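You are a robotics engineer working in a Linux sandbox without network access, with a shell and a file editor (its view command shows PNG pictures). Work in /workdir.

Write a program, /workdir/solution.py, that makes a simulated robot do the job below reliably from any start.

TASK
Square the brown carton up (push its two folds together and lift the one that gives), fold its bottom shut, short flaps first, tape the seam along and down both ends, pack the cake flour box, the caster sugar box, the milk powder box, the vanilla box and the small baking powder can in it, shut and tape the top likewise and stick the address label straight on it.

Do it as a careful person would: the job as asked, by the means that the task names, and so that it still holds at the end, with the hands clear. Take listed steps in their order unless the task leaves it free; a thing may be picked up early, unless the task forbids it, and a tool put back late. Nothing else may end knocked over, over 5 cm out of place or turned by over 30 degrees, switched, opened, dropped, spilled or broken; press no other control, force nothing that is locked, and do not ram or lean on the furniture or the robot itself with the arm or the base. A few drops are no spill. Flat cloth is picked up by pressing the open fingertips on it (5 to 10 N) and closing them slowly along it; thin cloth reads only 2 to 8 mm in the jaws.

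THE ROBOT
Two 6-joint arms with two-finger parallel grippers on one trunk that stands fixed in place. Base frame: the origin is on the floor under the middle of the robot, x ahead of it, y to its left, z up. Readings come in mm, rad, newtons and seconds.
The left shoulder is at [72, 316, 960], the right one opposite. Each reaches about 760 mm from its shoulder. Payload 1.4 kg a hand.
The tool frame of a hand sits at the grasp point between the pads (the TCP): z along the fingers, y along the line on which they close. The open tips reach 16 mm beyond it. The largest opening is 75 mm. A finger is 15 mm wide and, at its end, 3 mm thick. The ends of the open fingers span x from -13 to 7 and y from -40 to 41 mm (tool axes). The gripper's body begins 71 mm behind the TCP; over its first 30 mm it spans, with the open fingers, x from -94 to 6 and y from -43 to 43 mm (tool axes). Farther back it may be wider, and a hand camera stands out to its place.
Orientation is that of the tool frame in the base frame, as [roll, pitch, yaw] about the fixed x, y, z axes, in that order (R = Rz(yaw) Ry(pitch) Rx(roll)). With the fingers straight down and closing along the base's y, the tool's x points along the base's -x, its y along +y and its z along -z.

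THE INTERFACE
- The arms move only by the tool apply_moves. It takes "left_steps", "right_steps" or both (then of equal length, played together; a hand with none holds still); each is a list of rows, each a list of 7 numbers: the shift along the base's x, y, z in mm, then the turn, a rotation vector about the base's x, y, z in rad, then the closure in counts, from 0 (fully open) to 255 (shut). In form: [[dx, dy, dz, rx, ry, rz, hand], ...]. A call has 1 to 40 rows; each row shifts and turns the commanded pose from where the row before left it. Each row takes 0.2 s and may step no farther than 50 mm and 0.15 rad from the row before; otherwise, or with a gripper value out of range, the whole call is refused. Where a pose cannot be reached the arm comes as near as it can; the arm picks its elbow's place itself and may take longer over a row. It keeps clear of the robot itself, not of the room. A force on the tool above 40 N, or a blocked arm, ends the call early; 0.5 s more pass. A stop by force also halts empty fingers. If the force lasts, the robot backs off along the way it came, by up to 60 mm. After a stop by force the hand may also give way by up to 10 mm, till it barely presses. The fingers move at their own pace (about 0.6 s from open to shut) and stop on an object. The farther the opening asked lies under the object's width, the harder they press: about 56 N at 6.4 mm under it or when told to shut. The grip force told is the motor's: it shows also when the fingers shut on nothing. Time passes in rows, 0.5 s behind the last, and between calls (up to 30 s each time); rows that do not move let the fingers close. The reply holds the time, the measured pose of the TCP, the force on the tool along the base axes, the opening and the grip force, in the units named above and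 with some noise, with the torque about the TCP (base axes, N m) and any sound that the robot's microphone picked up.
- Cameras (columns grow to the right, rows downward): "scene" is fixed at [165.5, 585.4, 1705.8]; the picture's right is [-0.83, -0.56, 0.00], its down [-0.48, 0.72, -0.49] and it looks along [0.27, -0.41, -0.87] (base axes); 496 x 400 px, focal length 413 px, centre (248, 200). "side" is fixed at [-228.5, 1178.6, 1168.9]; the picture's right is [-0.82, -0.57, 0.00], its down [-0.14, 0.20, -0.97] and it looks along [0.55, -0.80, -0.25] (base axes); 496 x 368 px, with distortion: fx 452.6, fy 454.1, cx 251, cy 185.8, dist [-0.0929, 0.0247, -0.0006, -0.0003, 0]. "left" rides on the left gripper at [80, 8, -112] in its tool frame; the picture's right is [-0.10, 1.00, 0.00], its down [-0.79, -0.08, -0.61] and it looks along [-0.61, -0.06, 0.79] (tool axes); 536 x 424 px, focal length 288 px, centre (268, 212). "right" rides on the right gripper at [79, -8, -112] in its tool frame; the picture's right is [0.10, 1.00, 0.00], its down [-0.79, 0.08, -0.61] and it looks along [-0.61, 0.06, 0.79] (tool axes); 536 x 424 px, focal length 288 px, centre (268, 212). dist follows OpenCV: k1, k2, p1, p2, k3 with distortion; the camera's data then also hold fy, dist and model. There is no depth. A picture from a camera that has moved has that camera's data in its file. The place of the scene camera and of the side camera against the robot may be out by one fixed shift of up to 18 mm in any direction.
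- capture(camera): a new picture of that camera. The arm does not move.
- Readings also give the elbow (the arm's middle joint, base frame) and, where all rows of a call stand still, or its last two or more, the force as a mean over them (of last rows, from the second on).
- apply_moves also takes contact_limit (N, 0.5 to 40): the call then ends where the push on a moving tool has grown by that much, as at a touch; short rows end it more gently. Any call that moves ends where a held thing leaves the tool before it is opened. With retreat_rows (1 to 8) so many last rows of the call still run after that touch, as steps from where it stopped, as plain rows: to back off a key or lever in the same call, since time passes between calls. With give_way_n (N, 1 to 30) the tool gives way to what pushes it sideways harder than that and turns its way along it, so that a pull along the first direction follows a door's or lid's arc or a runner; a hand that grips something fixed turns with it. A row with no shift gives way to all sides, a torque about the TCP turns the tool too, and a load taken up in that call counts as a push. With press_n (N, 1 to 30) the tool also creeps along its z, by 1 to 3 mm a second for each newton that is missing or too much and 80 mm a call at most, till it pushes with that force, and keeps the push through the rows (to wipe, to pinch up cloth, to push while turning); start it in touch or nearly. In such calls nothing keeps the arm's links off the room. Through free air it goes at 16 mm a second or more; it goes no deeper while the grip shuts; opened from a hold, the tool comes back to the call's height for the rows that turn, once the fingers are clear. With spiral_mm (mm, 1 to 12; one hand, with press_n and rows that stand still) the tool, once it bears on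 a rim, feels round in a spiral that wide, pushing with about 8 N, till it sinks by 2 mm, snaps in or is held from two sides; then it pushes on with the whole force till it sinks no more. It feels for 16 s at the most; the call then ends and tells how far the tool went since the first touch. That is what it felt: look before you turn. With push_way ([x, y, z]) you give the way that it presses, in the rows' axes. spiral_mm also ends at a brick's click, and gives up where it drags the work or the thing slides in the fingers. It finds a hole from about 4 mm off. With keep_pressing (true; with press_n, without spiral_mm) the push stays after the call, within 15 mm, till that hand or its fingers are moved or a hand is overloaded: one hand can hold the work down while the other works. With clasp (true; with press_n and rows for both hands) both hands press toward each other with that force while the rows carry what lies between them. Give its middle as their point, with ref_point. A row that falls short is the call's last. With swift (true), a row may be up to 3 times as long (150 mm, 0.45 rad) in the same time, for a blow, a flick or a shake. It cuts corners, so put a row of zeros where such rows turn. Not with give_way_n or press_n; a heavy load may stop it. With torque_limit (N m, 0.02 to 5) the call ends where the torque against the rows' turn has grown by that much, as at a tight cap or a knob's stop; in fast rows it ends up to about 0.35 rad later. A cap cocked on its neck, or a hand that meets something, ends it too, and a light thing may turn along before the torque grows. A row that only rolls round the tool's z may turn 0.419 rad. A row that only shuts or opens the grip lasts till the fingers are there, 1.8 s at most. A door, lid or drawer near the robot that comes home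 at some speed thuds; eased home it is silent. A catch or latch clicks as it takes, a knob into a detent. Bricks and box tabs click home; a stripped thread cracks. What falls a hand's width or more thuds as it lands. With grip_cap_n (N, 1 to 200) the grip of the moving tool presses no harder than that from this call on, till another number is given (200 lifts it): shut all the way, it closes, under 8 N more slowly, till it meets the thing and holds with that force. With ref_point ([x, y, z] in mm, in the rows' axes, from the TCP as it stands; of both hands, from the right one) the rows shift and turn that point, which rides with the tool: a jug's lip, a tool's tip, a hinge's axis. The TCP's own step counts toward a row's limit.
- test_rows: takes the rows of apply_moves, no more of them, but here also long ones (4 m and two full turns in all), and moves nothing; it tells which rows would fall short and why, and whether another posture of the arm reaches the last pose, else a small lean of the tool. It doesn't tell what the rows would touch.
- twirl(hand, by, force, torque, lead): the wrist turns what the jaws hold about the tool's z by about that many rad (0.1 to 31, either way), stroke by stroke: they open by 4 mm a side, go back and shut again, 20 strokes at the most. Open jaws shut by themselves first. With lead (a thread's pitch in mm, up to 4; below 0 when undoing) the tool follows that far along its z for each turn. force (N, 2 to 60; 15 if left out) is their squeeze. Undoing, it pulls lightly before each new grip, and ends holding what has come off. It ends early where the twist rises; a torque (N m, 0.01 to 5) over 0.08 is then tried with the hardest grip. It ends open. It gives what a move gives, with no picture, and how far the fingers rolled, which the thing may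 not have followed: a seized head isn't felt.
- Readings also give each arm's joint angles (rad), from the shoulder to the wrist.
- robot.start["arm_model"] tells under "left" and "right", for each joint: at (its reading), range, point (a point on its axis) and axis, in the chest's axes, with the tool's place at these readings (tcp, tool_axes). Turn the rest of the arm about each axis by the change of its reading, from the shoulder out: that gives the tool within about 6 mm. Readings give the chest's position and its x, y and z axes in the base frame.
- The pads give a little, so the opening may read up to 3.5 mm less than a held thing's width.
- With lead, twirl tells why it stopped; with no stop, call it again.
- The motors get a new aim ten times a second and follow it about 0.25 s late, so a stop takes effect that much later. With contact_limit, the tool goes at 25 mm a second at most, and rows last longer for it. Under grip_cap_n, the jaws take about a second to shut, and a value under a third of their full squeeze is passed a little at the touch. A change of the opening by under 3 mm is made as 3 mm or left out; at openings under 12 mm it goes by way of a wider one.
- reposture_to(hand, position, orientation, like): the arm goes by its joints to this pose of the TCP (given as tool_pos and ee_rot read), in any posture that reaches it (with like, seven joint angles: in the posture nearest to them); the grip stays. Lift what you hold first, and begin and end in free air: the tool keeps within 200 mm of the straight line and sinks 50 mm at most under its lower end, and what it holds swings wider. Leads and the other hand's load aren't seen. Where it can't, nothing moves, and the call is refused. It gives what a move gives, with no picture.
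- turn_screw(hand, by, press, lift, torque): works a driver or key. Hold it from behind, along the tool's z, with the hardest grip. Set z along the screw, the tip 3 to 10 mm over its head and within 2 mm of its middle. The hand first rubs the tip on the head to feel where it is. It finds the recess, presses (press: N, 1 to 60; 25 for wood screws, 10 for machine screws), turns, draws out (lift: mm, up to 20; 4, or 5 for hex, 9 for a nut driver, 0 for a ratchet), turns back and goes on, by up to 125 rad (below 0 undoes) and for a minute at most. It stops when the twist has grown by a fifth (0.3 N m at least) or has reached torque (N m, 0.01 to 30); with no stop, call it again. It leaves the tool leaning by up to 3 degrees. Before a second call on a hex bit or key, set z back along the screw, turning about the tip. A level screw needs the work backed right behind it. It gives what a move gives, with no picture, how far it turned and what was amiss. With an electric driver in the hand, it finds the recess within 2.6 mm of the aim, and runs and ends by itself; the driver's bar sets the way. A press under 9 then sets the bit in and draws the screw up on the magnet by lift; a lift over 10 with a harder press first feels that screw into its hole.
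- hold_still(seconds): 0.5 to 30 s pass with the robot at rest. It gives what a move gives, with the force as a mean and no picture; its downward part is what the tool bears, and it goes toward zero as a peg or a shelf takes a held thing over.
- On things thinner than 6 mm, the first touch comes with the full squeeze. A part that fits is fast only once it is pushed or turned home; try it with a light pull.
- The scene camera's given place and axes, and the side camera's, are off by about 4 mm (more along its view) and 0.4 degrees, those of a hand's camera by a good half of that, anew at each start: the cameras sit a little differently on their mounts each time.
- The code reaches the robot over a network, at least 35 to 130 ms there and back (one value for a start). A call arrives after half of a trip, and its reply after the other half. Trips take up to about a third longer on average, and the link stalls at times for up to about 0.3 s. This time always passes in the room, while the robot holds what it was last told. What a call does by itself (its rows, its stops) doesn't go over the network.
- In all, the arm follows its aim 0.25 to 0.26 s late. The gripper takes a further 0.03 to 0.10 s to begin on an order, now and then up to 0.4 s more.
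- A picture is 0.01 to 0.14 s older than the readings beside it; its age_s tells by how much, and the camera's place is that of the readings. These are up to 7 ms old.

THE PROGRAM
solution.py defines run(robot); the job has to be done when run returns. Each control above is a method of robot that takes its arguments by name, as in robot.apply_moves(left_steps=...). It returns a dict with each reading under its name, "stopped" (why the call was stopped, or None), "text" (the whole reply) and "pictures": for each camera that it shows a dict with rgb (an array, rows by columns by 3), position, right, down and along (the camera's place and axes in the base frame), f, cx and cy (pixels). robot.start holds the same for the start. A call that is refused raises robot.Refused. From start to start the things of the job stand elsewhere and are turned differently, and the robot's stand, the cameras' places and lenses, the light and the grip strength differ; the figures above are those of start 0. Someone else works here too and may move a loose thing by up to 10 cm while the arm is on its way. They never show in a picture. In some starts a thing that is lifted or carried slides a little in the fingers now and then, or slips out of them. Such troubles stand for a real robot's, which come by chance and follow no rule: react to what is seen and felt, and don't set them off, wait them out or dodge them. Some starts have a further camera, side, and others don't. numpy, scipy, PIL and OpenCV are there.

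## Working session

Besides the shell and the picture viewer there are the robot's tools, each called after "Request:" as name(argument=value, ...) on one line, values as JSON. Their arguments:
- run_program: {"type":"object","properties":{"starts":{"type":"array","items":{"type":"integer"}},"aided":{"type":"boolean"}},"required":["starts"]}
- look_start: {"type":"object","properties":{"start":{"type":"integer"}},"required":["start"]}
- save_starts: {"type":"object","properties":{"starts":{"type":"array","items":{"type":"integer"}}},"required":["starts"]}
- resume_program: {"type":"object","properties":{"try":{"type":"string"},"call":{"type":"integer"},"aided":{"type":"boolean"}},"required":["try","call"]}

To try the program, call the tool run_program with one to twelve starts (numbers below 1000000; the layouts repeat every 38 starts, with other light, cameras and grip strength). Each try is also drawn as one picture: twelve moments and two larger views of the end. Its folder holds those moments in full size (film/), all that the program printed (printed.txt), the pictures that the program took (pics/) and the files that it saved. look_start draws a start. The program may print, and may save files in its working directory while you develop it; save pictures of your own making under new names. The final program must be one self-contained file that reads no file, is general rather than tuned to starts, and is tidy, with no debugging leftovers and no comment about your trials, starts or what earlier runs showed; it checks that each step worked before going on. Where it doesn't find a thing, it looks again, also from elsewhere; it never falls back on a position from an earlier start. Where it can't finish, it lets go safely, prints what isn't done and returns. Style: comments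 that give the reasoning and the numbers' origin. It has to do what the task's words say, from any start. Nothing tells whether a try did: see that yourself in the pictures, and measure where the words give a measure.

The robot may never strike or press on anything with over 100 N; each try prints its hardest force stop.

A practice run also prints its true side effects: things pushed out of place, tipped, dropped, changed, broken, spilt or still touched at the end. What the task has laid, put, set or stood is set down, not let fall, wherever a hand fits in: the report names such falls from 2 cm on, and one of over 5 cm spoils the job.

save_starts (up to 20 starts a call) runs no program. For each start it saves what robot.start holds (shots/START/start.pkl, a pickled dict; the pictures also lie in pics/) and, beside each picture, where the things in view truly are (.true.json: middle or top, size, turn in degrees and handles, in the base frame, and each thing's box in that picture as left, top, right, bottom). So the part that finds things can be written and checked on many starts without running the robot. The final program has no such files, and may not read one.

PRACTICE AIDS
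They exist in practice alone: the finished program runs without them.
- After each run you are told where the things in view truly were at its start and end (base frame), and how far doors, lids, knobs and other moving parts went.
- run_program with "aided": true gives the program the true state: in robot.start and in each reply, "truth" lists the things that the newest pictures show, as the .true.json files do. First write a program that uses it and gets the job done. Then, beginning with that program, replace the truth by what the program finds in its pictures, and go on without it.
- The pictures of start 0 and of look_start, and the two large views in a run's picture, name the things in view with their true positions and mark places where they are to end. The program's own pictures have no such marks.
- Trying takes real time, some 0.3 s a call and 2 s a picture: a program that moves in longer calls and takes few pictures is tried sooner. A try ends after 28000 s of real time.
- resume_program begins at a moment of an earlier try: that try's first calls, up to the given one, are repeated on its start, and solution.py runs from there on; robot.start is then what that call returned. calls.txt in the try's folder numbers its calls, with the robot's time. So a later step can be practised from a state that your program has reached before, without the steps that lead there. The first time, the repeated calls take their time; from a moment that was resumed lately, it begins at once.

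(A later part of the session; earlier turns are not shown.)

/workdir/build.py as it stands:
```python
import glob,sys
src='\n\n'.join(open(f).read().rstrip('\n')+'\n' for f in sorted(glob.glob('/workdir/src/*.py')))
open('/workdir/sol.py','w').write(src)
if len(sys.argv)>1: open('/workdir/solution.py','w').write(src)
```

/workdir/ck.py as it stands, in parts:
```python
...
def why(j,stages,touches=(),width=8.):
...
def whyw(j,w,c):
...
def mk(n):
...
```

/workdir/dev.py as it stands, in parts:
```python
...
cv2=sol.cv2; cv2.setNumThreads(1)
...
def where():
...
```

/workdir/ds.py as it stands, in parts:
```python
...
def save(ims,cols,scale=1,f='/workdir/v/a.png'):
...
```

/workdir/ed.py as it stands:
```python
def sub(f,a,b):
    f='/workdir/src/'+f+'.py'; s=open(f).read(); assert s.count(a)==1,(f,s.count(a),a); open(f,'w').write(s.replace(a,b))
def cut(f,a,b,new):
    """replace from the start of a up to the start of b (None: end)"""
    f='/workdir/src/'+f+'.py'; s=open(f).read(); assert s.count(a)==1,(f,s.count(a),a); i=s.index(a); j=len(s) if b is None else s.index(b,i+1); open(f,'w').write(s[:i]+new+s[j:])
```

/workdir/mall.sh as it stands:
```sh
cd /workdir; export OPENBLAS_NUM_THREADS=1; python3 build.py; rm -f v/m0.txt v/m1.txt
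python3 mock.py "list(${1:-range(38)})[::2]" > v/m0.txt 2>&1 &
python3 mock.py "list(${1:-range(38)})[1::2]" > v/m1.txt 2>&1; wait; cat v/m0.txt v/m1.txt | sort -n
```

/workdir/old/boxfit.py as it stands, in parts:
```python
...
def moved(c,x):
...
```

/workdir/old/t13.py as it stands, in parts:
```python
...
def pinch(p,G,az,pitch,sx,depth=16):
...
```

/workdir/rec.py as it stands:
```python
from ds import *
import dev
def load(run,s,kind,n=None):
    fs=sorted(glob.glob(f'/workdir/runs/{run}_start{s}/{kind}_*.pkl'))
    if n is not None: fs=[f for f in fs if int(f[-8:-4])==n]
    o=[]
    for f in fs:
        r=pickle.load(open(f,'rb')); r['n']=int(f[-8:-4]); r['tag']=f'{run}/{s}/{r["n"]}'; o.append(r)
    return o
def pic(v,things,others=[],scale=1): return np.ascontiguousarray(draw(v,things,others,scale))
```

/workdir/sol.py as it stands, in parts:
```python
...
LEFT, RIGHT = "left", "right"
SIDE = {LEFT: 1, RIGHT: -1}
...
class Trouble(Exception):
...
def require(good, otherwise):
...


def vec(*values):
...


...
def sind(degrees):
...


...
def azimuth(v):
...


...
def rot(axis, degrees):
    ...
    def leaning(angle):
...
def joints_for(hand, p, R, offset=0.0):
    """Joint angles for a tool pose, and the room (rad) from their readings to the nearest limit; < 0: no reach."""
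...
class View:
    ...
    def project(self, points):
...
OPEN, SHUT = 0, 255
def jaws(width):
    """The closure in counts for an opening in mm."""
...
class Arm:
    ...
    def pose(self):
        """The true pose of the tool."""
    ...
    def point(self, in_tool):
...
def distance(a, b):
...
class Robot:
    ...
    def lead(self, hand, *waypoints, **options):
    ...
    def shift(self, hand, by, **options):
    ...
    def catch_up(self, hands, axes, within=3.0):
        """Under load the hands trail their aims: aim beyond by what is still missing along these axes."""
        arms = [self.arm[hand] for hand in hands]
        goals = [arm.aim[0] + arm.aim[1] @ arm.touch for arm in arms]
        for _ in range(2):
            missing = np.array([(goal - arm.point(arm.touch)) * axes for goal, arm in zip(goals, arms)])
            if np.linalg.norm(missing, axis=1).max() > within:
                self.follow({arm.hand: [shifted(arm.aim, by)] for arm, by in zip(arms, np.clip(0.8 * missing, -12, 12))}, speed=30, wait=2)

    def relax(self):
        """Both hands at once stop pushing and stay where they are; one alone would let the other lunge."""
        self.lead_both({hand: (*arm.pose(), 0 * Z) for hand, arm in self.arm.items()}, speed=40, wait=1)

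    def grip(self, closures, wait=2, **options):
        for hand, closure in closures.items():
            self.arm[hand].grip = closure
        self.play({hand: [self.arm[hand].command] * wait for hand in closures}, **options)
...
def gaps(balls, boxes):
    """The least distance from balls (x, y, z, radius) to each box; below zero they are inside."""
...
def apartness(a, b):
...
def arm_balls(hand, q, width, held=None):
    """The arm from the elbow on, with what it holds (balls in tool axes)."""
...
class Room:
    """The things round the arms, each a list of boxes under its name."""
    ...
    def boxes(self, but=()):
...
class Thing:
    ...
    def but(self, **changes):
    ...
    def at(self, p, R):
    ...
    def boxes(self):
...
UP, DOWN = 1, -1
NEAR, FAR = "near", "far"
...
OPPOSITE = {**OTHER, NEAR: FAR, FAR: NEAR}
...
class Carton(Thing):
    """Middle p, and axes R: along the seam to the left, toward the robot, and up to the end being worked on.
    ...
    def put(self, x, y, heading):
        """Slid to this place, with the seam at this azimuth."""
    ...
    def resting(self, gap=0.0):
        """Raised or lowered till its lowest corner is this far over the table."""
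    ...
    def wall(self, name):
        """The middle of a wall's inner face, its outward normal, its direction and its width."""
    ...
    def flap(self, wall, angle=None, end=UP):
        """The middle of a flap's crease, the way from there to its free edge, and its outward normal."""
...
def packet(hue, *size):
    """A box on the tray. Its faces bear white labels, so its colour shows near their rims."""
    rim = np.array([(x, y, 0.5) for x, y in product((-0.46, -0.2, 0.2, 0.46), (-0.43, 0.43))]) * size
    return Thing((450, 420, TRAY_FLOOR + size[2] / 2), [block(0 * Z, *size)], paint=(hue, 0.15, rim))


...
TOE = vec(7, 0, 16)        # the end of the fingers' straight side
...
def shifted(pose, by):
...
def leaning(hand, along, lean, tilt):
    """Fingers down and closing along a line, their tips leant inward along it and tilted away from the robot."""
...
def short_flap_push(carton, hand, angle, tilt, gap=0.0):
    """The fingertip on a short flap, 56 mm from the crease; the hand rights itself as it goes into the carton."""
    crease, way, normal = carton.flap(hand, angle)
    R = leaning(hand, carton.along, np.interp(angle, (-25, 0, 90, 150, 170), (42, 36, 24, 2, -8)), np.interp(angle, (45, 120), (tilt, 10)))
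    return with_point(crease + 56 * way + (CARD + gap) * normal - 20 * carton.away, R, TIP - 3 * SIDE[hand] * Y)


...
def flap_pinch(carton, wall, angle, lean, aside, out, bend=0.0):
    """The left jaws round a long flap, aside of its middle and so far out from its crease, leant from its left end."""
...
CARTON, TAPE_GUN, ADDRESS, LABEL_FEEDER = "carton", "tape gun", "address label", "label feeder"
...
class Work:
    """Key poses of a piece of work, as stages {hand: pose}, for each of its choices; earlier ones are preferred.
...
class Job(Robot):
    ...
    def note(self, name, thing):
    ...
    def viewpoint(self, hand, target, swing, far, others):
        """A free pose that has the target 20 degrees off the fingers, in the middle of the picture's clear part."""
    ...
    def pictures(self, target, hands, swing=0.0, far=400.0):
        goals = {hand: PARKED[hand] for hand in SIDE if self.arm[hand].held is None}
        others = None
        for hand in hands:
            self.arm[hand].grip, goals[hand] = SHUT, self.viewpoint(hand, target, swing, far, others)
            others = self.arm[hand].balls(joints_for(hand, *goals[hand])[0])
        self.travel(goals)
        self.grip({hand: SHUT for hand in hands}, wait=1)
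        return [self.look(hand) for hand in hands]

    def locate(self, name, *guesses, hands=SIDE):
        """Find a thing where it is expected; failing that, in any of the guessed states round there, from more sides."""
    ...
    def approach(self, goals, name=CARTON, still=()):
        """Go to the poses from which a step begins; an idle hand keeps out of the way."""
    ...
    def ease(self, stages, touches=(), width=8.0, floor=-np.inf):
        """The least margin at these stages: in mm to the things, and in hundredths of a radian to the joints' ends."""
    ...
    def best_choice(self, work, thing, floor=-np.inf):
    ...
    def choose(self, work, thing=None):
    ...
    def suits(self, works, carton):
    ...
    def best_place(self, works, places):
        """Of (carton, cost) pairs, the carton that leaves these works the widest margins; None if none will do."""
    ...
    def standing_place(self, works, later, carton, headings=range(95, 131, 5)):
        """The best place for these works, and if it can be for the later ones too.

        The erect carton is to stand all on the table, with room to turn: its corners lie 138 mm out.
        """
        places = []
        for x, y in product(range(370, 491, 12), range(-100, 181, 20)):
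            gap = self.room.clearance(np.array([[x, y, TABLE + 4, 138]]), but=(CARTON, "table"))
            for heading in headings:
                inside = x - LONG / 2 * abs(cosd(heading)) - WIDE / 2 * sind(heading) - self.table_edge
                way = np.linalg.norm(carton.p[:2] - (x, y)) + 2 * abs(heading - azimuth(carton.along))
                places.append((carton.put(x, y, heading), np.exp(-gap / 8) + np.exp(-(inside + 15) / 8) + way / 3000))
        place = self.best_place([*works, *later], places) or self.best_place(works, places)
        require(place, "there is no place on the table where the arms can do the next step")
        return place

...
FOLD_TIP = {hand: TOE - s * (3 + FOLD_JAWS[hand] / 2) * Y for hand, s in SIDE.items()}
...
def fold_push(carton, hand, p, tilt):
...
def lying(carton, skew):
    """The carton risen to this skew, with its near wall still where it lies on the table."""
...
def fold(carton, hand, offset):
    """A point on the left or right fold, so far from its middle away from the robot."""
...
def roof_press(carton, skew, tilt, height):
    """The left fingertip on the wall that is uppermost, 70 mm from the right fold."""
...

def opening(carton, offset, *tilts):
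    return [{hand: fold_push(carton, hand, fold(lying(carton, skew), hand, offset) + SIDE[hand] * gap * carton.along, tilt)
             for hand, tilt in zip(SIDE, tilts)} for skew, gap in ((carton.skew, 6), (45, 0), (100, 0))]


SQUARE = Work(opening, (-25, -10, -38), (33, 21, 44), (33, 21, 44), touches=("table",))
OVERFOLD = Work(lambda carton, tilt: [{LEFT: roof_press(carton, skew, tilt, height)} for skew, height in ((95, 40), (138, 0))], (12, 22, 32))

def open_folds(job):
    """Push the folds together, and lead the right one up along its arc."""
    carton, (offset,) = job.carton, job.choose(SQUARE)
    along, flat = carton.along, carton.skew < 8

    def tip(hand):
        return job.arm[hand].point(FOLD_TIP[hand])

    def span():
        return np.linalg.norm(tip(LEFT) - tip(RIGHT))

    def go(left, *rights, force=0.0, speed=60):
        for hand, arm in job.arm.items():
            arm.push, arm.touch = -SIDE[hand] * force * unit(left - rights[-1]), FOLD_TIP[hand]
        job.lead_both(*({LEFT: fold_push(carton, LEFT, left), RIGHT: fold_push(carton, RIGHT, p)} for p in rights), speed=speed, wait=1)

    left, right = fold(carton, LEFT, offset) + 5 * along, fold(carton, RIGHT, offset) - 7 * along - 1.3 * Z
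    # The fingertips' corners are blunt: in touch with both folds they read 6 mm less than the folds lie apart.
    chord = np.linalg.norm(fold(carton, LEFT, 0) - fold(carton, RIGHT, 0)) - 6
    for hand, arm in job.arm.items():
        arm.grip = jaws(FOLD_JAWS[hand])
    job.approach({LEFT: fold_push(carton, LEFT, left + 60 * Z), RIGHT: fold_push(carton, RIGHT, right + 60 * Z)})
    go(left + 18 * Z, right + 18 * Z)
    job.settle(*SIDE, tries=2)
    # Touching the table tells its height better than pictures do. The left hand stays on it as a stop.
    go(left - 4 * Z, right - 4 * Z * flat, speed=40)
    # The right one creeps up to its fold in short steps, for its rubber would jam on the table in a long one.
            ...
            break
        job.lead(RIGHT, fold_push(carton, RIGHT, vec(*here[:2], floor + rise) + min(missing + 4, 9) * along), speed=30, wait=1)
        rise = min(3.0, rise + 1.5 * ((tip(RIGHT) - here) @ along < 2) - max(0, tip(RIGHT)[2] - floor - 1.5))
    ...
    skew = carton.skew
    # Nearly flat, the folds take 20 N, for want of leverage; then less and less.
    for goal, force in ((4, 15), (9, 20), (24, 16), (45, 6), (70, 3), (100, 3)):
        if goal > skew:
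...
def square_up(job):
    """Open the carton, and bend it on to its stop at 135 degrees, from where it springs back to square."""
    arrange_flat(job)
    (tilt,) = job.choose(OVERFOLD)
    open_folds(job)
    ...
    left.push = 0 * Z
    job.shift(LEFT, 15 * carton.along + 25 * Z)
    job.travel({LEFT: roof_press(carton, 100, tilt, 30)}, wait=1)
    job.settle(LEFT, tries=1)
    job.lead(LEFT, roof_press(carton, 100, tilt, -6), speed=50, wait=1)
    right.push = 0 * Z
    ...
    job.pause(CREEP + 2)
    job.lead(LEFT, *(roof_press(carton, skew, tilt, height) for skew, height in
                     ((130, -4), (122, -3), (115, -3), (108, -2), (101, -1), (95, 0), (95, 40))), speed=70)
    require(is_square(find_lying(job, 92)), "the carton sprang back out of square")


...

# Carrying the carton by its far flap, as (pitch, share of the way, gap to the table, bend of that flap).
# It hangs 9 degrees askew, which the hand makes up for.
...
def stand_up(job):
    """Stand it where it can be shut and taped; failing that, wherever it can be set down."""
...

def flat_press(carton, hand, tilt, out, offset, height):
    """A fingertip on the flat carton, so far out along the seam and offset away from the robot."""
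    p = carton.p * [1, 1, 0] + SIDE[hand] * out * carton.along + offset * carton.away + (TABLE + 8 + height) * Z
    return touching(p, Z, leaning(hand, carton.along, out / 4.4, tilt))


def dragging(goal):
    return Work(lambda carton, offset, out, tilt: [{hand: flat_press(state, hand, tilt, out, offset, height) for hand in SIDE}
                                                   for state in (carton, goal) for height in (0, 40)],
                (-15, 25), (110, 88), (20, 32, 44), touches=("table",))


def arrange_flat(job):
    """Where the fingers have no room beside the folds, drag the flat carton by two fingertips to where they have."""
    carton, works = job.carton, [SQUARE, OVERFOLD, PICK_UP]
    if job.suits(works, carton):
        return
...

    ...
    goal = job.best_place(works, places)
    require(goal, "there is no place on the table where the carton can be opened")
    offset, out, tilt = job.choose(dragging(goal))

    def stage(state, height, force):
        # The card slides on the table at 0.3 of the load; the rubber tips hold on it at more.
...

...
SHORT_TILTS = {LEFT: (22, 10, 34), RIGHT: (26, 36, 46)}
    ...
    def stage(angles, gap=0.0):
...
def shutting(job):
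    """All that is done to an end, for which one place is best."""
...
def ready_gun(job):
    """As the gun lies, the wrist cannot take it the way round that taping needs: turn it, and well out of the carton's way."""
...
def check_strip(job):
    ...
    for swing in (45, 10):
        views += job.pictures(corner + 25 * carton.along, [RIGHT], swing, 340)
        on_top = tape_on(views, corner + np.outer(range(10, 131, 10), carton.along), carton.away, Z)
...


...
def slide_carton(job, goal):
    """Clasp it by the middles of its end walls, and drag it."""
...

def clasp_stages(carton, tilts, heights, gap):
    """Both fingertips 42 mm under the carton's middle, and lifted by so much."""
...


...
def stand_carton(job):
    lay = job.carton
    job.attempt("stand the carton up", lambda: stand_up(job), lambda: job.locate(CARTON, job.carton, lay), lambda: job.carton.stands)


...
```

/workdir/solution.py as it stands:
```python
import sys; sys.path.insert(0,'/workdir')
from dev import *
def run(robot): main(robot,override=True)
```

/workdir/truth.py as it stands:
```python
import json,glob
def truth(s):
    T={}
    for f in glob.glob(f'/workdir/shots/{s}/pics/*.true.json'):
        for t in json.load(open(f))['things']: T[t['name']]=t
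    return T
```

```bash
cd /workdir && grep -n -A34 "^def stand" old/ex.py | cut -c1-220
```

```text
127:def stand_plan(c,goal,az,h=LEFT,lean=34,off=-20,bend=22,drag=50):
128-    along=unit(c.R[:,0]*[1,1,0]); key=(BOTTOM,BACK); az0=np.degrees(np.arctan2(along[1],along[0])); cs=[]; al=rot(Z,az)@X
129-    goal=vec(*goal,0)-drag/2*al
130-    for th,t,gap in ((0,0,0),(bend/2,0,0),(bend,0,0),(38,0,2),(55,.15,10),(72,.5,18),(90,1,22),(90,1,3)):
131-        cs.append(resting(Carton(c.p+t*(goal-c.p),rot(Z,t*(az-az0))@rot(along,th)@c.R,c.skew,c.flaps),gap))
132-    return cs,[pinch_pose(d,key,h,lean,off,bend=b) for d,b in zip(cs,[bend,bend/2]+[0]*9)]
133:def stand(r,c,goal,az,h=LEFT,drag=50,**k):
134-    cs,P=stand_plan(c,goal,az,h,drag=drag,**k); a=r.arm[h]; back=-c.R[:,2]; al=cs[-1].R[:,0]
135-    a.grip=jaws(44); r.travel({h:(P[0][0]+55*back,P[0][1])}); r.line(h,P[0][0]+42*back,wait=1); r.settle(h,tries=1)
136-    r.line(h,*P[0],speed=70,wait=1); carton_truth(r,c,tag='in')
137-    a.grip=SHUT; r.follow({h:[(P[0][0]+z*Z,P[0][1]) for z in (0,4,10,16)]+P[1:3]},speed=80,wait=1); carton_truth(r,cs[2],tag='pinched'); print(cs[2].p,a.width)
138-    r.follow({h:P[3:-1]},speed=100,wait=2); carton_truth(r,cs[-2],tag='high'); print(cs[-2].p,a.width)
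139-    p,R=P[-1]; H=cs[-1].hinge(BOTTOM,BACK); Q=rot(al,-9); p2,R2=H+Q@(p-H),Q@R
140-    r.line(h,p2,R2,speed=40,wait=1); carton_truth(r,cs[-1],tag='down')
141-    r.line(h,p2+drag*al,R2,speed=50,wait=1); carton_truth(r,cs[-1],tag='dragged')
142-    r.line(h,p+drag*al-4*Z,R,speed=40,wait=1); carton_truth(r,cs[-1],tag='level')
143-    r.grip({h:jaws(40)},wait=3); r.shift(h,-55*a.aim[1][:,2]); return carton_truth(r,cs[-1],tag='free')
144-def end_pinch(c,key,h,phi,lean,bulk,off=96,r0=55):
145-    way,n=c.flap(*key,phi); s=SIDE[h]; along=c.R[:,0]*np.sign(c.R[1,0]); l=np.radians(lean)
146-    return c.hinge(*key)+r0*way+1.75*n+s*off*along,frame(-way*np.cos(l)-s*along*np.sin(l),x=bulk*(s*along*np.cos(l)-way*np.sin(l)))
147-def astride(c,end,h,off,z,lean,tilt=0,shift=0):
148-    g=Long(c,end); s=SIDE[h]; l=np.radians(lean)
149-    return tip_at(g.top+off*g.along+shift*g.out+(3.5+z)*Z,rot(g.along,-tilt)@frame(-Z*np.cos(l)-s*g.along*np.sin(l),x=s*g.along),vec(7,0,16))
150-def roll_flap(r,c,end,w,lean,most=75,F=5):
151-    a=r.arm[LEFT]; P=lambda f:end_pinch(c,(end,w),LEFT,f,lean,1,off=98,r0=55); f0=c.flaps[end,w]
152-    top=max(f for f in range(0,most+1,2) if all(a.room(P(g))>.06 for g in range(0,f+1,6)) and a.room(P(f))>.06)
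153-    a.grip=jaws(32); a.touch=0*Z; r.travel({LEFT:back(P(f0),55)}); r.line(LEFT,*back(P(f0),45),wait=1); r.settle(LEFT,tries=2)
154-    r.line(LEFT,*P(f0),speed=70,wait=1); r.grip({LEFT:SHUT},wait=5); print(a.width,top)
155-    r.follow({LEFT:[(*P(f0),-F*Z)]+[P(f) for f in np.linspace(f0,top,8)[1:]]},speed=60,wait=1); d=carton_truth(r,c,tag='top'); show(r,LEFT)
156-    return d,P,top
157-def back(Q,d): return Q[0]-d*Q[1][:,2],Q[1]
158-def long8(r,c,end):
159-    g=Long(c,end); Rr=r.arm[RIGHT]
160-    d,P,top=roll_flap(r,c,end,g.near,76); r.link.hold_still(seconds=5); rest=.58*top
161-    r.follow({LEFT:[P((top+rest)/2),(*P(rest),0*Z)]},speed=70); r.grip({LEFT:jaws(30)},wait=3); r.line(LEFT,*back(P(rest),50),wait=1)
162-    c=carton_truth(r,c,tag='rest')
163-    c,P,top=roll_flap(r,c,end,g.far,82,54)
164-    A=lambda z,t=0,s=0:astride(c,end,RIGHT,0,z,45,t,s)
165-    Rr.grip=OPEN; Rr.touch=vec(7,0,16); r.travel({RIGHT:A(75,10,-4)}); r.settle(RIGHT,tries=1)
166-    r.line(RIGHT,*A(36,4,-4),speed=70,wait=1); r.grip({RIGHT:jaws(55)}); carton_truth(r,c,tag='astride')
167-    r.arm[LEFT].grip=jaws(26); r.follow({LEFT:[(*P(top),0*Z)]},wait=2); r.line(LEFT,*back(P(top),50),wait=1); carton_truth(r,c,tag='handed')
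```

```bash
cd /workdir && OPENBLAS_NUM_THREADS=1 python3 - <<'E'
from ed import *
cut('h_erect','# Carrying the carton by its far flap','def flat_press','''# Carrying the carton by a long flap, as (pitch, share of the way, gap to the table). An edge that dragged
# along the seam would shear the carton, so that part of the way, and the turn, come last.
ALOFT = (1, 32), (1, 3), (1, -1)
RAISING = [(0, 0, 0), (11, 0, 0), (22, 0, 0), (38, 0, 3), (55, 0.25, 12), (72, 0.6, 24), (90, 0.85, 32), *((90, *stage) for stage in ALOFT)]
HOISTING = [(0, 0, 0), (0, 0, 10), (0, 0, 32), *((0, *stage) for stage in ALOFT)]
SAG = 4    # degrees by which the carton's weight bends the flap that it hangs from


def pinching(states, wall, lean, aside, bends):
    """Stages that lead the carton through (state, flap's bend) pairs, with the way onto its flap before and off it after."""
    stages = [{LEFT: flap_pinch(state, wall, state.flaps[UP, wall] + bent, lean, aside, 59, bend), CARTON: state}
              for (state, bent), bend in zip(states, bends)]

    def clear(stage):
        # The fingertips' corners are up to 36 mm in from the flap's edge.
        state = stage[CARTON]
        return {LEFT: shifted(stage[LEFT], 58 * state.flap(wall)[1] + 25 * sind(lean) * state.along), CARTON: state}

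    return [clear(stages[0]), *stages, clear(stages[-1])]


def carrying(carton, goal, wall, lean, aside, bend=0.0):
    """Stages that stand the carton at the goal. If it lies, it is taken by its roof's flap.

    The hand cannot lie level so near the robot: it begins steeper by bend degrees, and the flap bends that much.
    """
    turn, way = azimuth(goal.along) - azimuth(carton.along), goal.p - carton.p
    across, plan, states = way @ carton.away * carton.away, HOISTING if carton.stands else RAISING, []
    for pitch, share, gap in plan:
        R = rot(Z, share ** 3 * turn) @ rot(carton.along, pitch) @ carton.R
        states.append((carton.at(carton.p + share * across + share ** 3 * (way - across), R).resting(gap), -SAG * (gap > 0)))
    return pinching(states, wall, lean, aside, [max(bend - pitch, 0) for pitch, _, _ in plan])


def shearing(carton, wall, lean, aside):
    """Stages that square the standing carton: bent in, the flap presses the opposite edge down while its own wall is moved."""
    square = carton.but(skew=92.0)
    square = square.at(square.p + carton.wall(OPPOSITE[wall])[0] - square.wall(OPPOSITE[wall])[0], square.R)
    return pinching([(carton, 0), (carton, 10), (square, 10), (square, 0)], wall, lean, aside, [0] * 4)


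STANDING_PINCHES = list(product((NEAR, FAR), (34, 20), (-20, 20)))
LYING_PINCHES = [(FAR, lean, aside, bend) for bend in (22, 34) for aside in (-20, -65, 20) for lean in (34, 20, 48)]
PICK_UP = Work(lambda carton, pinch: pinching([(lying(carton, 90), 0)], *pinch[:3], pinch[3:])[:2], LYING_PINCHES)
SHEAR = Work(lambda carton, pinch: shearing(carton, *pinch), STANDING_PINCHES)


def handle(job, work, state):
    """Pinch a long flap, take the carton through the stages of this work, and let go."""
    stages, arm, lies = work.stages(state, *job.choose(work, state)), job.arm[LEFT], not job.carton.stands
    before, first, *way, landing, last, after = (stage[LEFT] for stage in stages)
    arm.grip, arm.touch = jaws(44), 0 * Z
    job.approach({LEFT: before})
    job.lead(LEFT, first, speed=70, wait=1)
    arm.grip = SHUT
    if lies:
        job.lead(LEFT, *(shifted(first, height * Z) for height in (0, 4, 10, 16)), way.pop(0), way.pop(0), speed=80, wait=1)
    else:
        job.grip({LEFT: SHUT}, wait=5)
    require(1 < arm.width < 6, "the fingers missed the flap")
    job.note(CARTON, stages[-1][CARTON].resting())
    job.lead(LEFT, *way, speed=100, wait=2)
    job.lead(LEFT, landing, last, speed=30, wait=2)
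    job.catch_up([LEFT], Z)
    job.grip({LEFT: jaws(40)}, wait=3)
    job.lead(LEFT, after, wait=1)
    job.locate(CARTON)


def carry(job, works, later):
    """Stand the carton, whether it lies or stands, where these works can be done, and if it can be the later ones too."""
    carton = job.carton
    pinches = [pinch for pinch in (STANDING_PINCHES if carton.stands else LYING_PINCHES)
               if job.ease(carrying(carton, carton, *pinch)[:2]) > 0]
    require(pinches, "the fingers cannot get at a long flap")
    way = Work(lambda goal, pinch: carrying(carton, goal, *pinch), pinches)
    upright = Carton(carton.p, np.column_stack([carton.along, -carton.away, Z])).resting()
    handle(job, way, job.standing_place([*works, way], later, upright))


''')
sub('g_job','place = self.best_place([*works, *later], places)','place = self.best_place([*later, *works], places)')
sub('z_run','lambda: stand_up(job)','lambda: carry(job, [], shutting(job))')
cut('k_move','    for _ in range(2):\n        carton = job.carton\n        if carton.firm','def clasp_stages','''    for _ in range(2):
        carton = job.carton
        if not job.suits(works, carton):
            goal = job.standing_place(works, later, carton)
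            if distance((goal.p, goal.R), (carton.p, carton.R)) > 10:
                slide_carton(job, goal) if carton.firm else carry(job, works, later)
        # Pushed at its ends, a carton that is more than 7 degrees out of square folds up.
        if not job.carton.firm and abs(job.carton.skew - 90) > 5:
            handle(job, SHEAR, job.carton)


''')
sub('g_job','''            self.arm[hand].grip, goals[hand] = SHUT, self.viewpoint(hand, target, swing, far, others)
''','''            goals[hand] = self.viewpoint(hand, target, swing, far, others)
''')
sub('g_job','''        self.grip({hand: SHUT for hand in hands}, wait=1)
''','''        # Shut jaws hide the least; they are shut only here, where nothing can get between them.
        self.grip({hand: SHUT for hand in hands}, wait=4 if any(self.arm[hand].width > 3 for hand in hands) else 1)
''')
# opening
sub('h_erect','carton, (offset,) = job.carton, job.choose(SQUARE)\n','carton, (offset, *tilts) = job.carton, job.choose(SQUARE)\n')
sub('h_erect','''    def tip(hand):
        return job.arm[hand].point(FOLD_TIP[hand])
''','''    def pose(hand, p):
        return fold_push(carton, hand, p, tilts[hand == RIGHT])

    def tip(hand):
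        return job.arm[hand].point(FOLD_TIP[hand])
''')
sub('h_erect','{LEFT: fold_push(carton, LEFT, left), RIGHT: fold_push(carton, RIGHT, p)}','{LEFT: pose(LEFT, left), RIGHT: pose(RIGHT, p)}')
sub('h_erect','{LEFT: fold_push(carton, LEFT, left + 60 * Z), RIGHT: fold_push(carton, RIGHT, right + 60 * Z)}','{LEFT: pose(LEFT, left + 60 * Z), RIGHT: pose(RIGHT, right + 60 * Z)}')
sub('h_erect','job.lead(RIGHT, fold_push(carton, RIGHT, vec(','job.lead(RIGHT, pose(RIGHT, vec(')
sub('h_erect','''    # Nearly flat, the folds take 20 N, for want of leverage; then less and less.
    for goal, force in ((4, 15), (9, 20), (24, 16), (45, 6), (70, 3), (100, 3)):''','''    # The creases resist with 0.45 N m. Nearly flat, that takes 20 N, for want of leverage; then less and less.
    for goal, force in ((4, 15), (9, 20), (16, 17), (24, 12), (45, 6), (70, 3), (100, 3)):''')
sub('h_erect','''job.lead(LEFT, roof_press(carton, 100, tilt, -6), speed=50, wait=1)''','''left.touch = TOE
    job.lead(LEFT, roof_press(carton, 100, tilt, 0), (*roof_press(carton, 100, tilt, -4), -2.5 * Z), speed=50, wait=1)''')
sub('h_erect','''    job.lead(LEFT, *(roof_press(carton, skew, tilt, height) for skew, height in
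                     ((130, -4), (122, -3), (115, -3), (108, -2), (101, -1), (95, 0), (95, 40))), speed=70)''','''    job.lead(LEFT, *((*roof_press(carton, skew, tilt, height), 0 * Z) for skew, height in
                     ((130, -4), (122, -3), (115, -3), (108, -2), (101, -1), (95, 0), (95, 40))), speed=70)''')
# the drag
cut('h_erect','def dragging(goal):','    rim = np.array','''def dragging(goal):
    return Work(lambda carton, out, offset, tilt: [{hand: flat_press(state, hand, tilt, out, offset, height) for hand in SIDE}
                                                   for state in (carton, goal) for height in (0, 40)],
                (140, 110, 88), (-15, 25), (20, 32, 44), touches=("table",))


def drag_flat(job, works):
    """Drag the flat carton by two fingertips to where these works can be done."""
    carton = job.carton
''')
sub('h_erect','offset, out, tilt = job.choose(dragging(goal))','out, offset, tilt = job.choose(dragging(goal))')
sub('h_erect','leaning(hand, carton.along, out / 4.4, tilt))','leaning(hand, carton.along, min(out / 4.4, 25), tilt))')
sub('h_erect','''    arrange_flat(job)
''','''    for _ in range(3):
        if job.carton.skew < 8 and not job.suits(OPENING_UP, job.carton):
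            drag_flat(job, OPENING_UP)
''')
sub('h_erect','''SHEAR = Work(''','''OPENING_UP = [SQUARE, OVERFOLD, PICK_UP]
SHEAR = Work(''')
sub('h_erect','''    require(goal, "there is no place on the table where the carton can be opened")
''','''    require(goal, "there is no place on the table where the carton can be opened")
    if distance((goal.p, goal.R), (carton.p, carton.R)) < 1:
        return
''')
E
python3 build.py && python3 lint.py | head; UPTO=5 bash mall.sh 2>&1 | cut -c1-170
```

```text
unused []
unused members {'twist'}
unused in refined {'others', 'views'}
2617 lines; over 130: 46
0 e352 from 491,21,80 506,108,80 466,-20,125 | low | near | 16s
1 e184 from 385,63,102 403,175,88 370,100,115 | low handle=2 | near fold_short_flaps:l|r=-5 | 19s
2 e179 from 413,-98,99 399,-11,99 394,-20,105 | low | near fold_short_flaps:l|r=-1 | 14s
3 e286 from 451,-23,93 461,114,93 418,80,120 | low | near | 32s
4 e291 from 478,-29,60 522,48,60 406,40,125 | low handle=0 | near | 56s
5 e288 from 450,55,83 461,142,83 442,40,115 | low handle=2 | near | 18s
6 e240 from 401,-36,92 376,49,106 394,0,110 | low | near fold_short_flaps:l|r=1 | 28s
7 e232 from 441,61,87 486,160,80 418,60,120 | low | near | 29s
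8 e281 from 500,12,80 515,99,80 430,40,115 | low | near | 17s
9 e280 from 460,58,65 497,138,65 394,100,125 | low handle=5 | near | 25s
10 e334 from 501,-73,90 522,25,76 454,0,125 | low | near | 34s
11 e232 from 435,64,107 429,145,114 430,60,115 | low | near | 19s
12 e240 from 455,-48,92 467,5,92 430,-20,110 | low | near | 28s
13 e287 from 502,18,95 494,107,95 430,40,120 | low open_folds=3 | near | 27s
14 e245 from 435,58,62 446,146,83 370,120,120 | low handle=0 | near fold_short_flaps:l|r=-1 | 25s
15 e233 from 397,73,88 400,162,88 370,100,120 | low open_folds=5 handle=5 | near fold_short_flaps:l|r=0 | 18s
16 e230 from 414,38,77 434,124,77 370,180,130 | low handle=-2 | near | 27s
17 e281 from 501,49,89 539,159,75 406,80,125 | low | near | 32s
18 e176 from 330,-26,84 384,87,84 370,60,115 | low | near fold_short_flaps:l|r=-2 | 25s
19 e290 from 438,3,79 455,90,79 418,40,130 | low handle=1 | near | 25s
20 e176 from 402,99,80 407,164,87 370,100,120 | low handle=2 | near fold_short_flaps:l|r=0 | 21s
21 e341 from 507,-16,90 507,73,90 466,-20,120 | low | near | 21s
22 e220 from 375,-4,98 415,96,84 370,60,115 | low | near fold_short_flaps:l|r=-2 | 13s
23 e287 from 450,113,90 450,202,90 430,60,120 | low handle=1 | near | 12s
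24 e228 from 406,1,78 470,39,78 370,40,115 | low | near fold_short_flaps:l|r=0 | 57s
25 e230 from 431,24,65 469,104,65 370,80,115 | low | near fold_short_flaps:l|r=-4 | 28s
26 e328 from 480,20,72 532,76,65 442,100,130 | low handle=2 | near | 82s
27 e242 from 428,141,63 456,194,91 370,100,120 | low handle=3 | near fold_short_flaps:l|r=0 | 25s
28 e245 from 425,22,90 425,111,90 370,60,115 | low | near go:r|board=1 fold_short_flaps:l|r=-2 | 22s
29 e236 from 394,58,87 484,157,80 406,40,115 | low handle=5 | near | 24s
30 e280 from 443,-105,70 474,-22,70 442,-20,125 | low | near | 34s
31 e174 from 403,-55,109 407,46,88 370,20,110 | low | near fold_short_flaps:l|r=-4 | 20s
32 e278 from 494,5,104 548,91,104 442,40,115 | low | near | 16s
33 e237 from 393,139,76 382,179,97 394,80,120 | low | near | 20s
34 e334 from 533,100,79 515,161,72 FAIL stand_carton: there is no place on the table where the arms can do the next step @['carry', 'standing_place', '<genexpr>'] | low |
35 e213 from 438,-63,91 437,26,91 406,40,115 | low | near go:r|board=1 | 13s
36 e293 from 426,20,92 423,109,92 418,60,120 | low | near | 18s
37 e339 from 534,61,93 FAIL erect_carton: the left arm finds no free way to [492. 142. 942.] @['square_up', 'travel', 'route'] | low | near | 12s
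```

```bash
cd /workdir && OPENBLAS_NUM_THREADS=1 python3 - <<'E'
from ed import *
cut('h_erect','    stages = [{LEFT: flap_pinch(state, wall, state.flaps','def carrying','''    def stage(k, off=False):
        # Off the flap, the fingertips clear its edge by 20 mm. Leant more, the hand needs less reach upward.
        state, bent = states[k]
        return {LEFT: flap_pinch(state, wall, state.flaps[UP, wall] + bent, lean + (52 - lean) * off * state.stands,
                                 aside + 25 * off, 59 + 56 * off, bends[k]), CARTON: state}

    return [stage(0, True), *map(stage, range(len(states))), stage(-1, True)]


''')
E
python3 build.py;  OPENBLAS_NUM_THREADS=1 python3 - <<'E'
from ck import *
j=mk(37); ready_gun(j); c=j.carton; ch=j.best_choice(SQUARE,c); print(ch,j.best_choice(OVERFOLD,c))
st=opening(c,*ch[1])[-1]
for t in (12,22,32):
    print(t); why(j,[{RIGHT:st[RIGHT],LEFT:roof_press(c,100,t,h)} for h in (30,0)])
c=Carton(vec(370,100,866),np.column_stack([Y,-X,Z])).put(370,100,115)
for a in (0,45,90,120,166):
    B=[arm_balls(h,joints_for(h,*short_flap_push(c,h,a,SHORT_TILTS[h][0]))[0],0) for h in SIDE]
    D=cdist(B[0][:,:3],B[1][:,:3])-B[0][:,3:]-B[1][:,3]; i,k=np.unravel_index(D.argmin(),D.shape); print(a,round(D.min()),i,k,len(D))
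E
```

```text
(np.float64(-6.606000736962585), (-10, 33, 44)) (np.float64(34.01483456552586), (22,))
12
  0 l room=4 l q[0.2 0.9 0.7 1.3 1.3 0.3]=-99
  1
22
  0
  1
32
  0
  1
0 227 136 56 207
45 146 136 56 207
90 103 180 184 207
120 76 195 195 207
166 15 195 195 207
```

```bash
cd /workdir && OPENBLAS_NUM_THREADS=1 python3 - <<'E'
from ed import *
sub('f_poses','(42, 36, 24, 2, -8)','(42, 36, 24, 2, -4)')
E
python3 build.py;  OPENBLAS_NUM_THREADS=1 python3 - <<'E'
from ck import *
j=mk(37); ready_gun(j); drag_flat(j,OPENING_UP); c=j.carton; ch=j.best_choice(SQUARE,c); print(c.p,azimuth(c.along),ch,j.best_choice(OVERFOLD,c))
st=opening(c,*ch[1])[-1]
for t in (12,22,32):
    print(t); why(j,[{RIGHT:st[RIGHT],LEFT:roof_press(c,100,t,h)} for h in (30,0)])
r0=Room.route
def r(s,arm,goal,o):
    if arm.hand==LEFT and o is not None:
        for pose in (arm.aim,goal):
            q,room=joints_for(LEFT,*pose[:2]); B=arm_balls(LEFT,q,0); print(np.round(pose[0]),round(room,2),round(apartness(B,o)),{n:round(gaps(B,b).min()) for n,b in s.things.items() if gaps(B,b).min()<25})
    return r0(s,arm,goal,o)
Room.route=r
try: square_up(j)
except Trouble as e: print(e)
E
```

```text
[518.9  73.1 746.1] 114.00000000000001 (np.float64(18.863127125906466), (-10, 44, 33)) (np.float64(46.018962058187526), (12,))
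12
  0
  1
22
  0
  1
32
  0
  1
[416. 265. 771.] 0.33 220 {'table': 16, 'carton': -5}
[492. 142. 942.] 0.61 76 {}
the left arm finds no free way to [492. 142. 942.]
```

```bash
cd /workdir && OPENBLAS_NUM_THREADS=1 python3 - <<'E'
from ck import *
j=mk(37); ready_gun(j); drag_flat(j,OPENING_UP); c=j.carton
for t in (21,33,44):
  for off in (-10,-38):
    st=opening(c,off,t,t)[-1]; s=lying(c,100)
    for h in SIDE:
        B=arm_balls(h,joints_for(h,*st[h])[0],0); g=np.array([gaps(B[i:i+1],s.boxes()).min() for i in range(len(B))]); body=B[:,3]>0
        print(t,off,h,'fingers',round(g[~body].min()),'body',round(g[body].min()),np.argmin(np.where(body,g,99))-160,end='; ')
    print()
p=shifted(opening(c,-10,44,44)[-1][LEFT],15*c.along+25*Z); B=arm_balls(LEFT,joints_for(LEFT,*p)[0],0); print(gaps(B,lying(c,100).boxes()).round())
E
```

```text
21 -10 left fingers -2 body -5 20; 21 -10 right fingers -1 body 75 23; 
21 -38 left fingers -2 body -5 20; 21 -38 right fingers -1 body 75 23; 
33 -10 left fingers -2 body -7 20; 33 -10 right fingers -1 body 55 34; 
33 -38 left fingers -2 body -7 20; 33 -38 right fingers -1 body 68 34; 
44 -10 left fingers -2 body -11 20; 44 -10 right fingers -1 body 36 34; 
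44 -38 left fingers -2 body -11 20; 44 -38 right fingers -1 body 56 34; 
[ -1. 219.  49.  23.  44. 234.  63.  54.   5. 220.  29.  20.]
```

```bash
cd /workdir && OPENBLAS_NUM_THREADS=1 python3 - <<'E'
from ed import *
sub('h_erect','job.shift(LEFT, 15 * carton.along + 25 * Z)','job.shift(LEFT, 35 * carton.along + 48 * Z)')
E
UPTO=4 bash mall.sh "[4,5,14,16,19,20,23,26,34,37,17,32,1,10,21,0]" 2>&1 | cut -c1-170
```

```text
0 e352 from 491,21,80 506,108,80 466,-20,125 | low | near | 13s
1 e184 from 385,63,102 388,151,88 370,100,120 | low handle=4 | near | 11s
4 e291 from 478,-29,60 522,48,60 FAIL stand_carton: there is no place on the table where the arms can do the next step @['carry', 'standing_place', '<genexpr>'] | low | n
5 e288 from 450,55,83 461,142,83 442,40,115 | low handle=4 | near | 11s
10 e334 from 501,-73,90 522,25,76 454,0,125 | low | near | 29s
14 e245 from 435,58,62 506,124,62 370,140,120 | low | near | 32s
16 e230 from 414,38,77 434,124,77 370,180,130 | low handle=-2 | near | 15s
17 e281 from 501,49,89 539,159,75 406,80,125 | low | near | 25s
19 e290 from 438,3,79 455,90,79 442,40,115 | low handle=1 | near | 20s
20 e176 from 402,99,80 407,164,87 370,160,130 | low handle=2 | near | 20s
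21 e341 from 507,-16,90 507,73,90 466,-20,120 | low | near | 18s
23 e287 from 450,113,90 450,202,90 FAIL stand_carton: there is no place on the table where the arms can do the next step @['carry', 'standing_place', '<genexpr>'] | low |
26 e328 from 480,20,72 FAIL erect_carton: the left arm cannot reach [573. 221. 795.] @['square_up', 'shift', 'lead', 'follow', 'follow'] | low | near | 10s
32 e278 from 494,5,104 548,91,104 442,40,115 | low | near | 16s
34 e334 from 533,100,79 535,163,79 442,40,120 | low handle=3 | near | 20s
37 e339 from 534,61,93 483,154,114 454,20,120 | low | near | 18s
```

```bash
cd /workdir && cat ds.py | head -60; OPENBLAS_NUM_THREADS=1 python3 - <<'E'
from rec import *
ims=[]
for s in (48,60):
    f=sorted(glob.glob(f'runs/072_start{s}/tape_*_1.pkl'))[1]; r=pickle.load(open(f,'rb')); P,a,n=r['args']
    for v in r['views']:
        im=v.rgb.copy(); im[~v.free]//=2
        for u in v.project(P[:,None]+np.outer((-44,0,44),a)).reshape(-1,2): cv2.circle(im,tuple(np.int32(u).tolist()),1,(255,0,0),-1)
        ims.append(np.ascontiguousarray(im[::-1,::-1,::-1]))
save(ims,2,1)
E
```

```text
import sys,glob,pickle,os,time,copy
sys.path.insert(0,'/workdir')
import numpy as np
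np.set_printoptions(precision=1,suppress=True,linewidth=190)
from sol import *
import truth as TT
STARTS=[0,1,2,4,5,6,10,16,18,29,32,36]
def raw(s,run='067'):
    st=pickle.load(open(f'/workdir/shots/{s%38}/start.pkl','rb'))
    arms={h:Arm(h,st) for h in SIDE}
    views=[pickle.load(open(f,'rb')) for f in sorted(glob.glob(f'/workdir/runs/{run}_start{s}/view_*.pkl'))[:16]]
    return arms,views
def cal(s):
    f=f'/workdir/v/cal{s}.pkl'
    if not os.path.exists(f):
        c=Calibration(*raw(s)); c.solve(); pickle.dump(c,open(f,'wb'))
    return pickle.load(open(f,'rb'))
def tr(s):
    T=TT.truth(s%38); T.update(pickle.load(open(f'/workdir/runs/067_start{s}/touch.pkl','rb'))[1]); return T
def touches(s,arms):
    o=[]
    for h,z,q,F in pickle.load(open(f'/workdir/runs/067_start{s}/touch.pkl','rb'))[0]:
        if z==-12:
            a=copy(arms[h]); a.q=q; a.push=-5*Z; o.append(min(a.point(vec(x,y,16))[2] for x in (-13,7) for y in (-3,3))-746.7)
    return np.array(o)
def ortho(v,z,x0,x1,y0,y1,res=1.0):
    xs=np.arange(x1,x0,-res); ys=np.arange(y1,y0,-res); P=np.stack([*np.meshgrid(xs,ys,indexing='ij'),np.full((len(xs),len(ys)),z)],-1)
    uv=v.project(P).astype(np.float32); im=cv2.remap(v.rgb,uv[...,0],uv[...,1],cv2.INTER_CUBIC); ok=cv2.remap(v.free.astype(np.uint8),uv[...,0],uv[...,1],cv2.INTER_NEAREST)>0
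    ok&=((P-v.p)@v.R[:,2])>0
    return im*ok[...,None],ok
def save(ims,cols,scale=1,f='/workdir/v/a.png'):
    from montage import montage
    cv2.imwrite(f,montage([np.ascontiguousarray(i[...,::-1]) for i in ims],cols,scale))
def draw(v,things,others=[],scale=1,crop=None):
    im=cv2.resize(v.rgb,None,fx=scale,fy=scale,interpolation=cv2.INTER_CUBIC)
    for t in things:
        w,px,n=Spots(t,5).seen(v,others)
        if len(w):
            off,st=nearest_edges(v,px,n,1.2); q=st*np.exp(-.5*(off/1.2)**2)
            for p,k in zip(px,q): cv2.circle(im,tuple(int(x) for x in (p+.5)*scale),1,(0,255,0) if k>.3 else (255,0,0),-1)
    return im[:int(300*scale)][::-1,::-1]
def flat(x,y,yaw):
    # middle of the flat carton; yaw of its bottom-to-top axis
    u=rot(Z,yaw)@X; R=np.column_stack([cross(Z,u),-Z,-u]); return Carton(vec(x,y,743.5+75*np.sin(np.radians(2))),R,2.0)
def az(v): return np.degrees(np.arctan2(v[1],v[0]))
class Par(Thing):
    def __init__(s,f,dims,p,R):
        Thing.__init__(s,p,*f(*dims)); s.R=R; s.f=f; s.dims=np.array(dims,float)
    def changed(s,by):
        by=np.pad(by,(0,6+len(s.dims)-len(by))); return Par(s.f,s.dims+by[6:],s.p+by[:3],turned(np.radians(by[3:6]))@s.R)
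def zoom(v,things,p,half=110,scale=3.,others=[]):
    im=draw(v,things,others,scale)[::-1,::-1]; u,w=(v.project(p)*scale).astype(int); h=int(half*scale); im=np.pad(im,((2*h,2*h),(2*h,2*h),(0,0)))
    return im[w+h+h//4:w+3*h-h//4,u+h:u+3*h][::-1,::-1]
```

View /workdir/v/a.png

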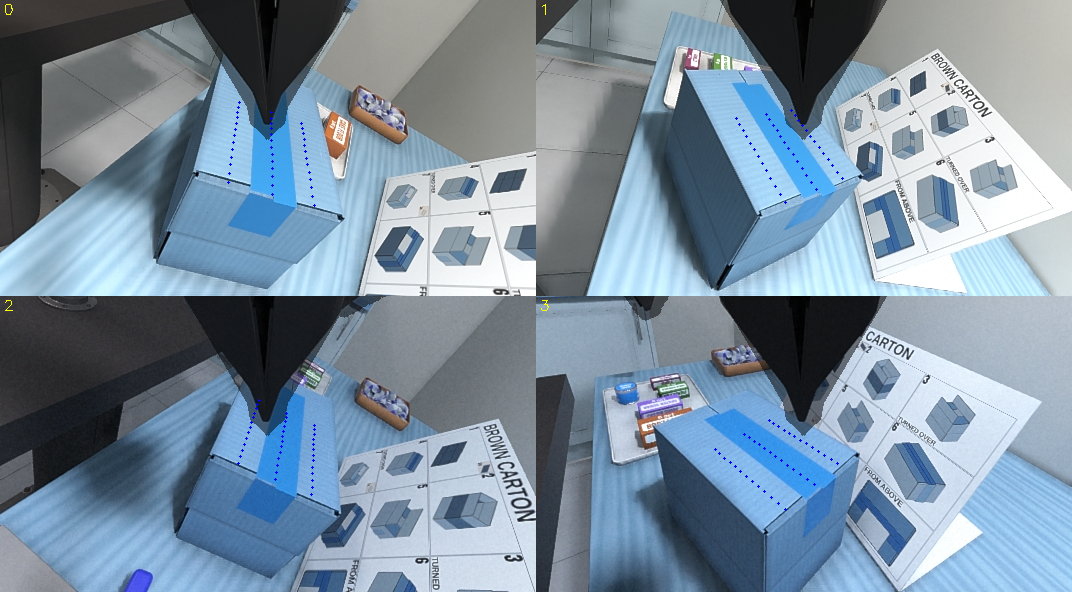

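```bash
cd /workdir && OPENBLAS_NUM_THREADS=1 python3 - <<'E'
from ck import *
for n,p,g in ((23,(450,202,90),(430,60,120)),(4,(522,48,60),(406,40,125)),(16,(434,124,77),(418,60,120)),(19,(455,90,79),(430,40,120))):
    j=mk(n); ready_gun(j); c=lying(j.carton,92).put(*p); j.note(CARTON,c)
    up=Carton(c.p, np.column_stack([c.along, -c.away, Z])).resting(); goal=up.put(*g)
    print('==',n,end=' '); whyw(j,Work(lambda goal,pinch:carrying(c,goal,*pinch),LYING_PINCHES),goal)
E
```

```text
== 23 -3 (('far', 48, 20, 34),)
  0 l room=-3 l q[-0.4 -0.7  3.   0.2  0.5 -2.1]=-99
  1 l room=8 l q[-0.1 -0.3  3.  -0.4  0.6 -1.7]=-99
  2
  3
  4
  5
  6
  7
  8
  9
  10
  11
== 4 -4 (('far', 48, -20, 22),)
  0 l room=-4 l q[ 0.1  0.2  2.6 -0.4  0.3 -2.1]=-99
  1 l|c=5
  2 l|c=3
  3 l|c=3
  4 l|c=3
  5 l|c=3
  6 l room=0 l q[ 0.4  0.8  0.6  1.4  0.8 -1.4]=-99 l|c=3
  7 l|c=3
  8 l|c=3
  9 l|c=3
  10 l|c=3
  11
== 16 -3 (('far', 34, 20, 34),)
  0 l room=-3 l q[ 0.1 -0.9  3.1  0.1  0.8 -1.7]=-99
  1 l room=7 l q[ 0.3 -0.4  3.  -0.5  1.  -1.5]=-99
  2
  3
  4
  5
  6
  7 l room=10 l q[ 0.3  0.7  0.8  1.4  1.  -1. ]=-99
  8
  9
  10
  11
== 19 1 (('far', 48, 20, 34),)
  0 l room=1 l q[ 0.1 -0.5  3.  -0.4  0.7 -1.6]=-99
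  1
  2
  3
  4
  5
  6
  7
  8
  9
  10
  11
```

```bash
cd /workdir && OPENBLAS_NUM_THREADS=1 python3 - <<'E'
from ed import *
cut('h_erect','    def stage(k, off=False):','    return [stage(0, True)','''    def stage(k, off=False):
        # Off the flap, the fingertips clear its edge by 10 to 20 mm. Leant more, the hand needs less reach upward.
        (state, bent), above = states[k], off and states[k][0].stands
        return {LEFT: flap_pinch(state, wall, state.flaps[UP, wall] + bent, 52 if above else lean, aside + 25 * above,
                                 59 + 45 * off + 11 * above, bends[k]), CARTON: state}

''')
cut('h_erect','def opening(carton','SQUARE = Work','''def opening(carton, offset, *tilts):
    """Over the folds, at them, and with the right one raised."""
    return [{hand: fold_push(carton, hand, fold(lying(carton, skew), hand, offset) + SIDE[hand] * gap * carton.along + height * Z, tilt)
             for hand, tilt in zip(SIDE, tilts)} for skew, gap, height in ((carton.skew, 6, 0), (carton.skew, 35, 48), (45, 0, 0), (100, 0, 0))]


''')
sub('j_tape','job.pictures(corner + 25 * carton.along, [RIGHT], swing, 340)','job.pictures(corner + 100 * carton.along, [RIGHT], swing, 390)')
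E
UPTO=4 bash mall.sh 2>&1 | cut -c1-150 | grep -v "| low | near |"
```

```text
1 e184 from 385,63,102 403,175,88 370,60,120 | low handle=3 | near | 16s
4 e291 from 478,-29,60 522,48,60 406,60,120 | low handle=1 | near | 53s
5 e288 from 450,55,83 461,142,83 442,40,115 | low handle=1 | near | 20s
9 e280 from 460,58,65 497,138,65 394,100,125 | low handle=5 | near | 24s
13 e287 from 502,18,95 494,107,95 430,20,125 | low open_folds=3 | near | 19s
14 e245 from 435,58,62 446,146,83 370,40,115 | low handle=4 | near | 24s
15 e233 from 397,73,88 400,162,88 370,120,120 | low open_folds=5 | near | 16s
16 e230 from 414,38,77 434,124,77 406,40,115 | low handle=2 | near | 15s
20 e176 from 402,99,80 447,162,80 418,60,120 | low handle=5 | near | 18s
23 e287 from 450,113,90 450,202,90 FAIL stand_carton: there is no place on the table where the arms can do the next step @['carry', 'standing_place', 
26 e328 from 480,20,72 552,80,72 430,80,115 | low handle=2 | near | 48s
28 e245 from 425,22,90 425,111,90 406,40,115 | low | near go:r|board=1 | 19s
34 e334 from 533,100,79 515,161,72 442,40,125 | low handle=3 | near | 21s
35 e213 from 438,-63,91 437,26,91 382,0,110 | low | near go:r|board=1 | 9s
```

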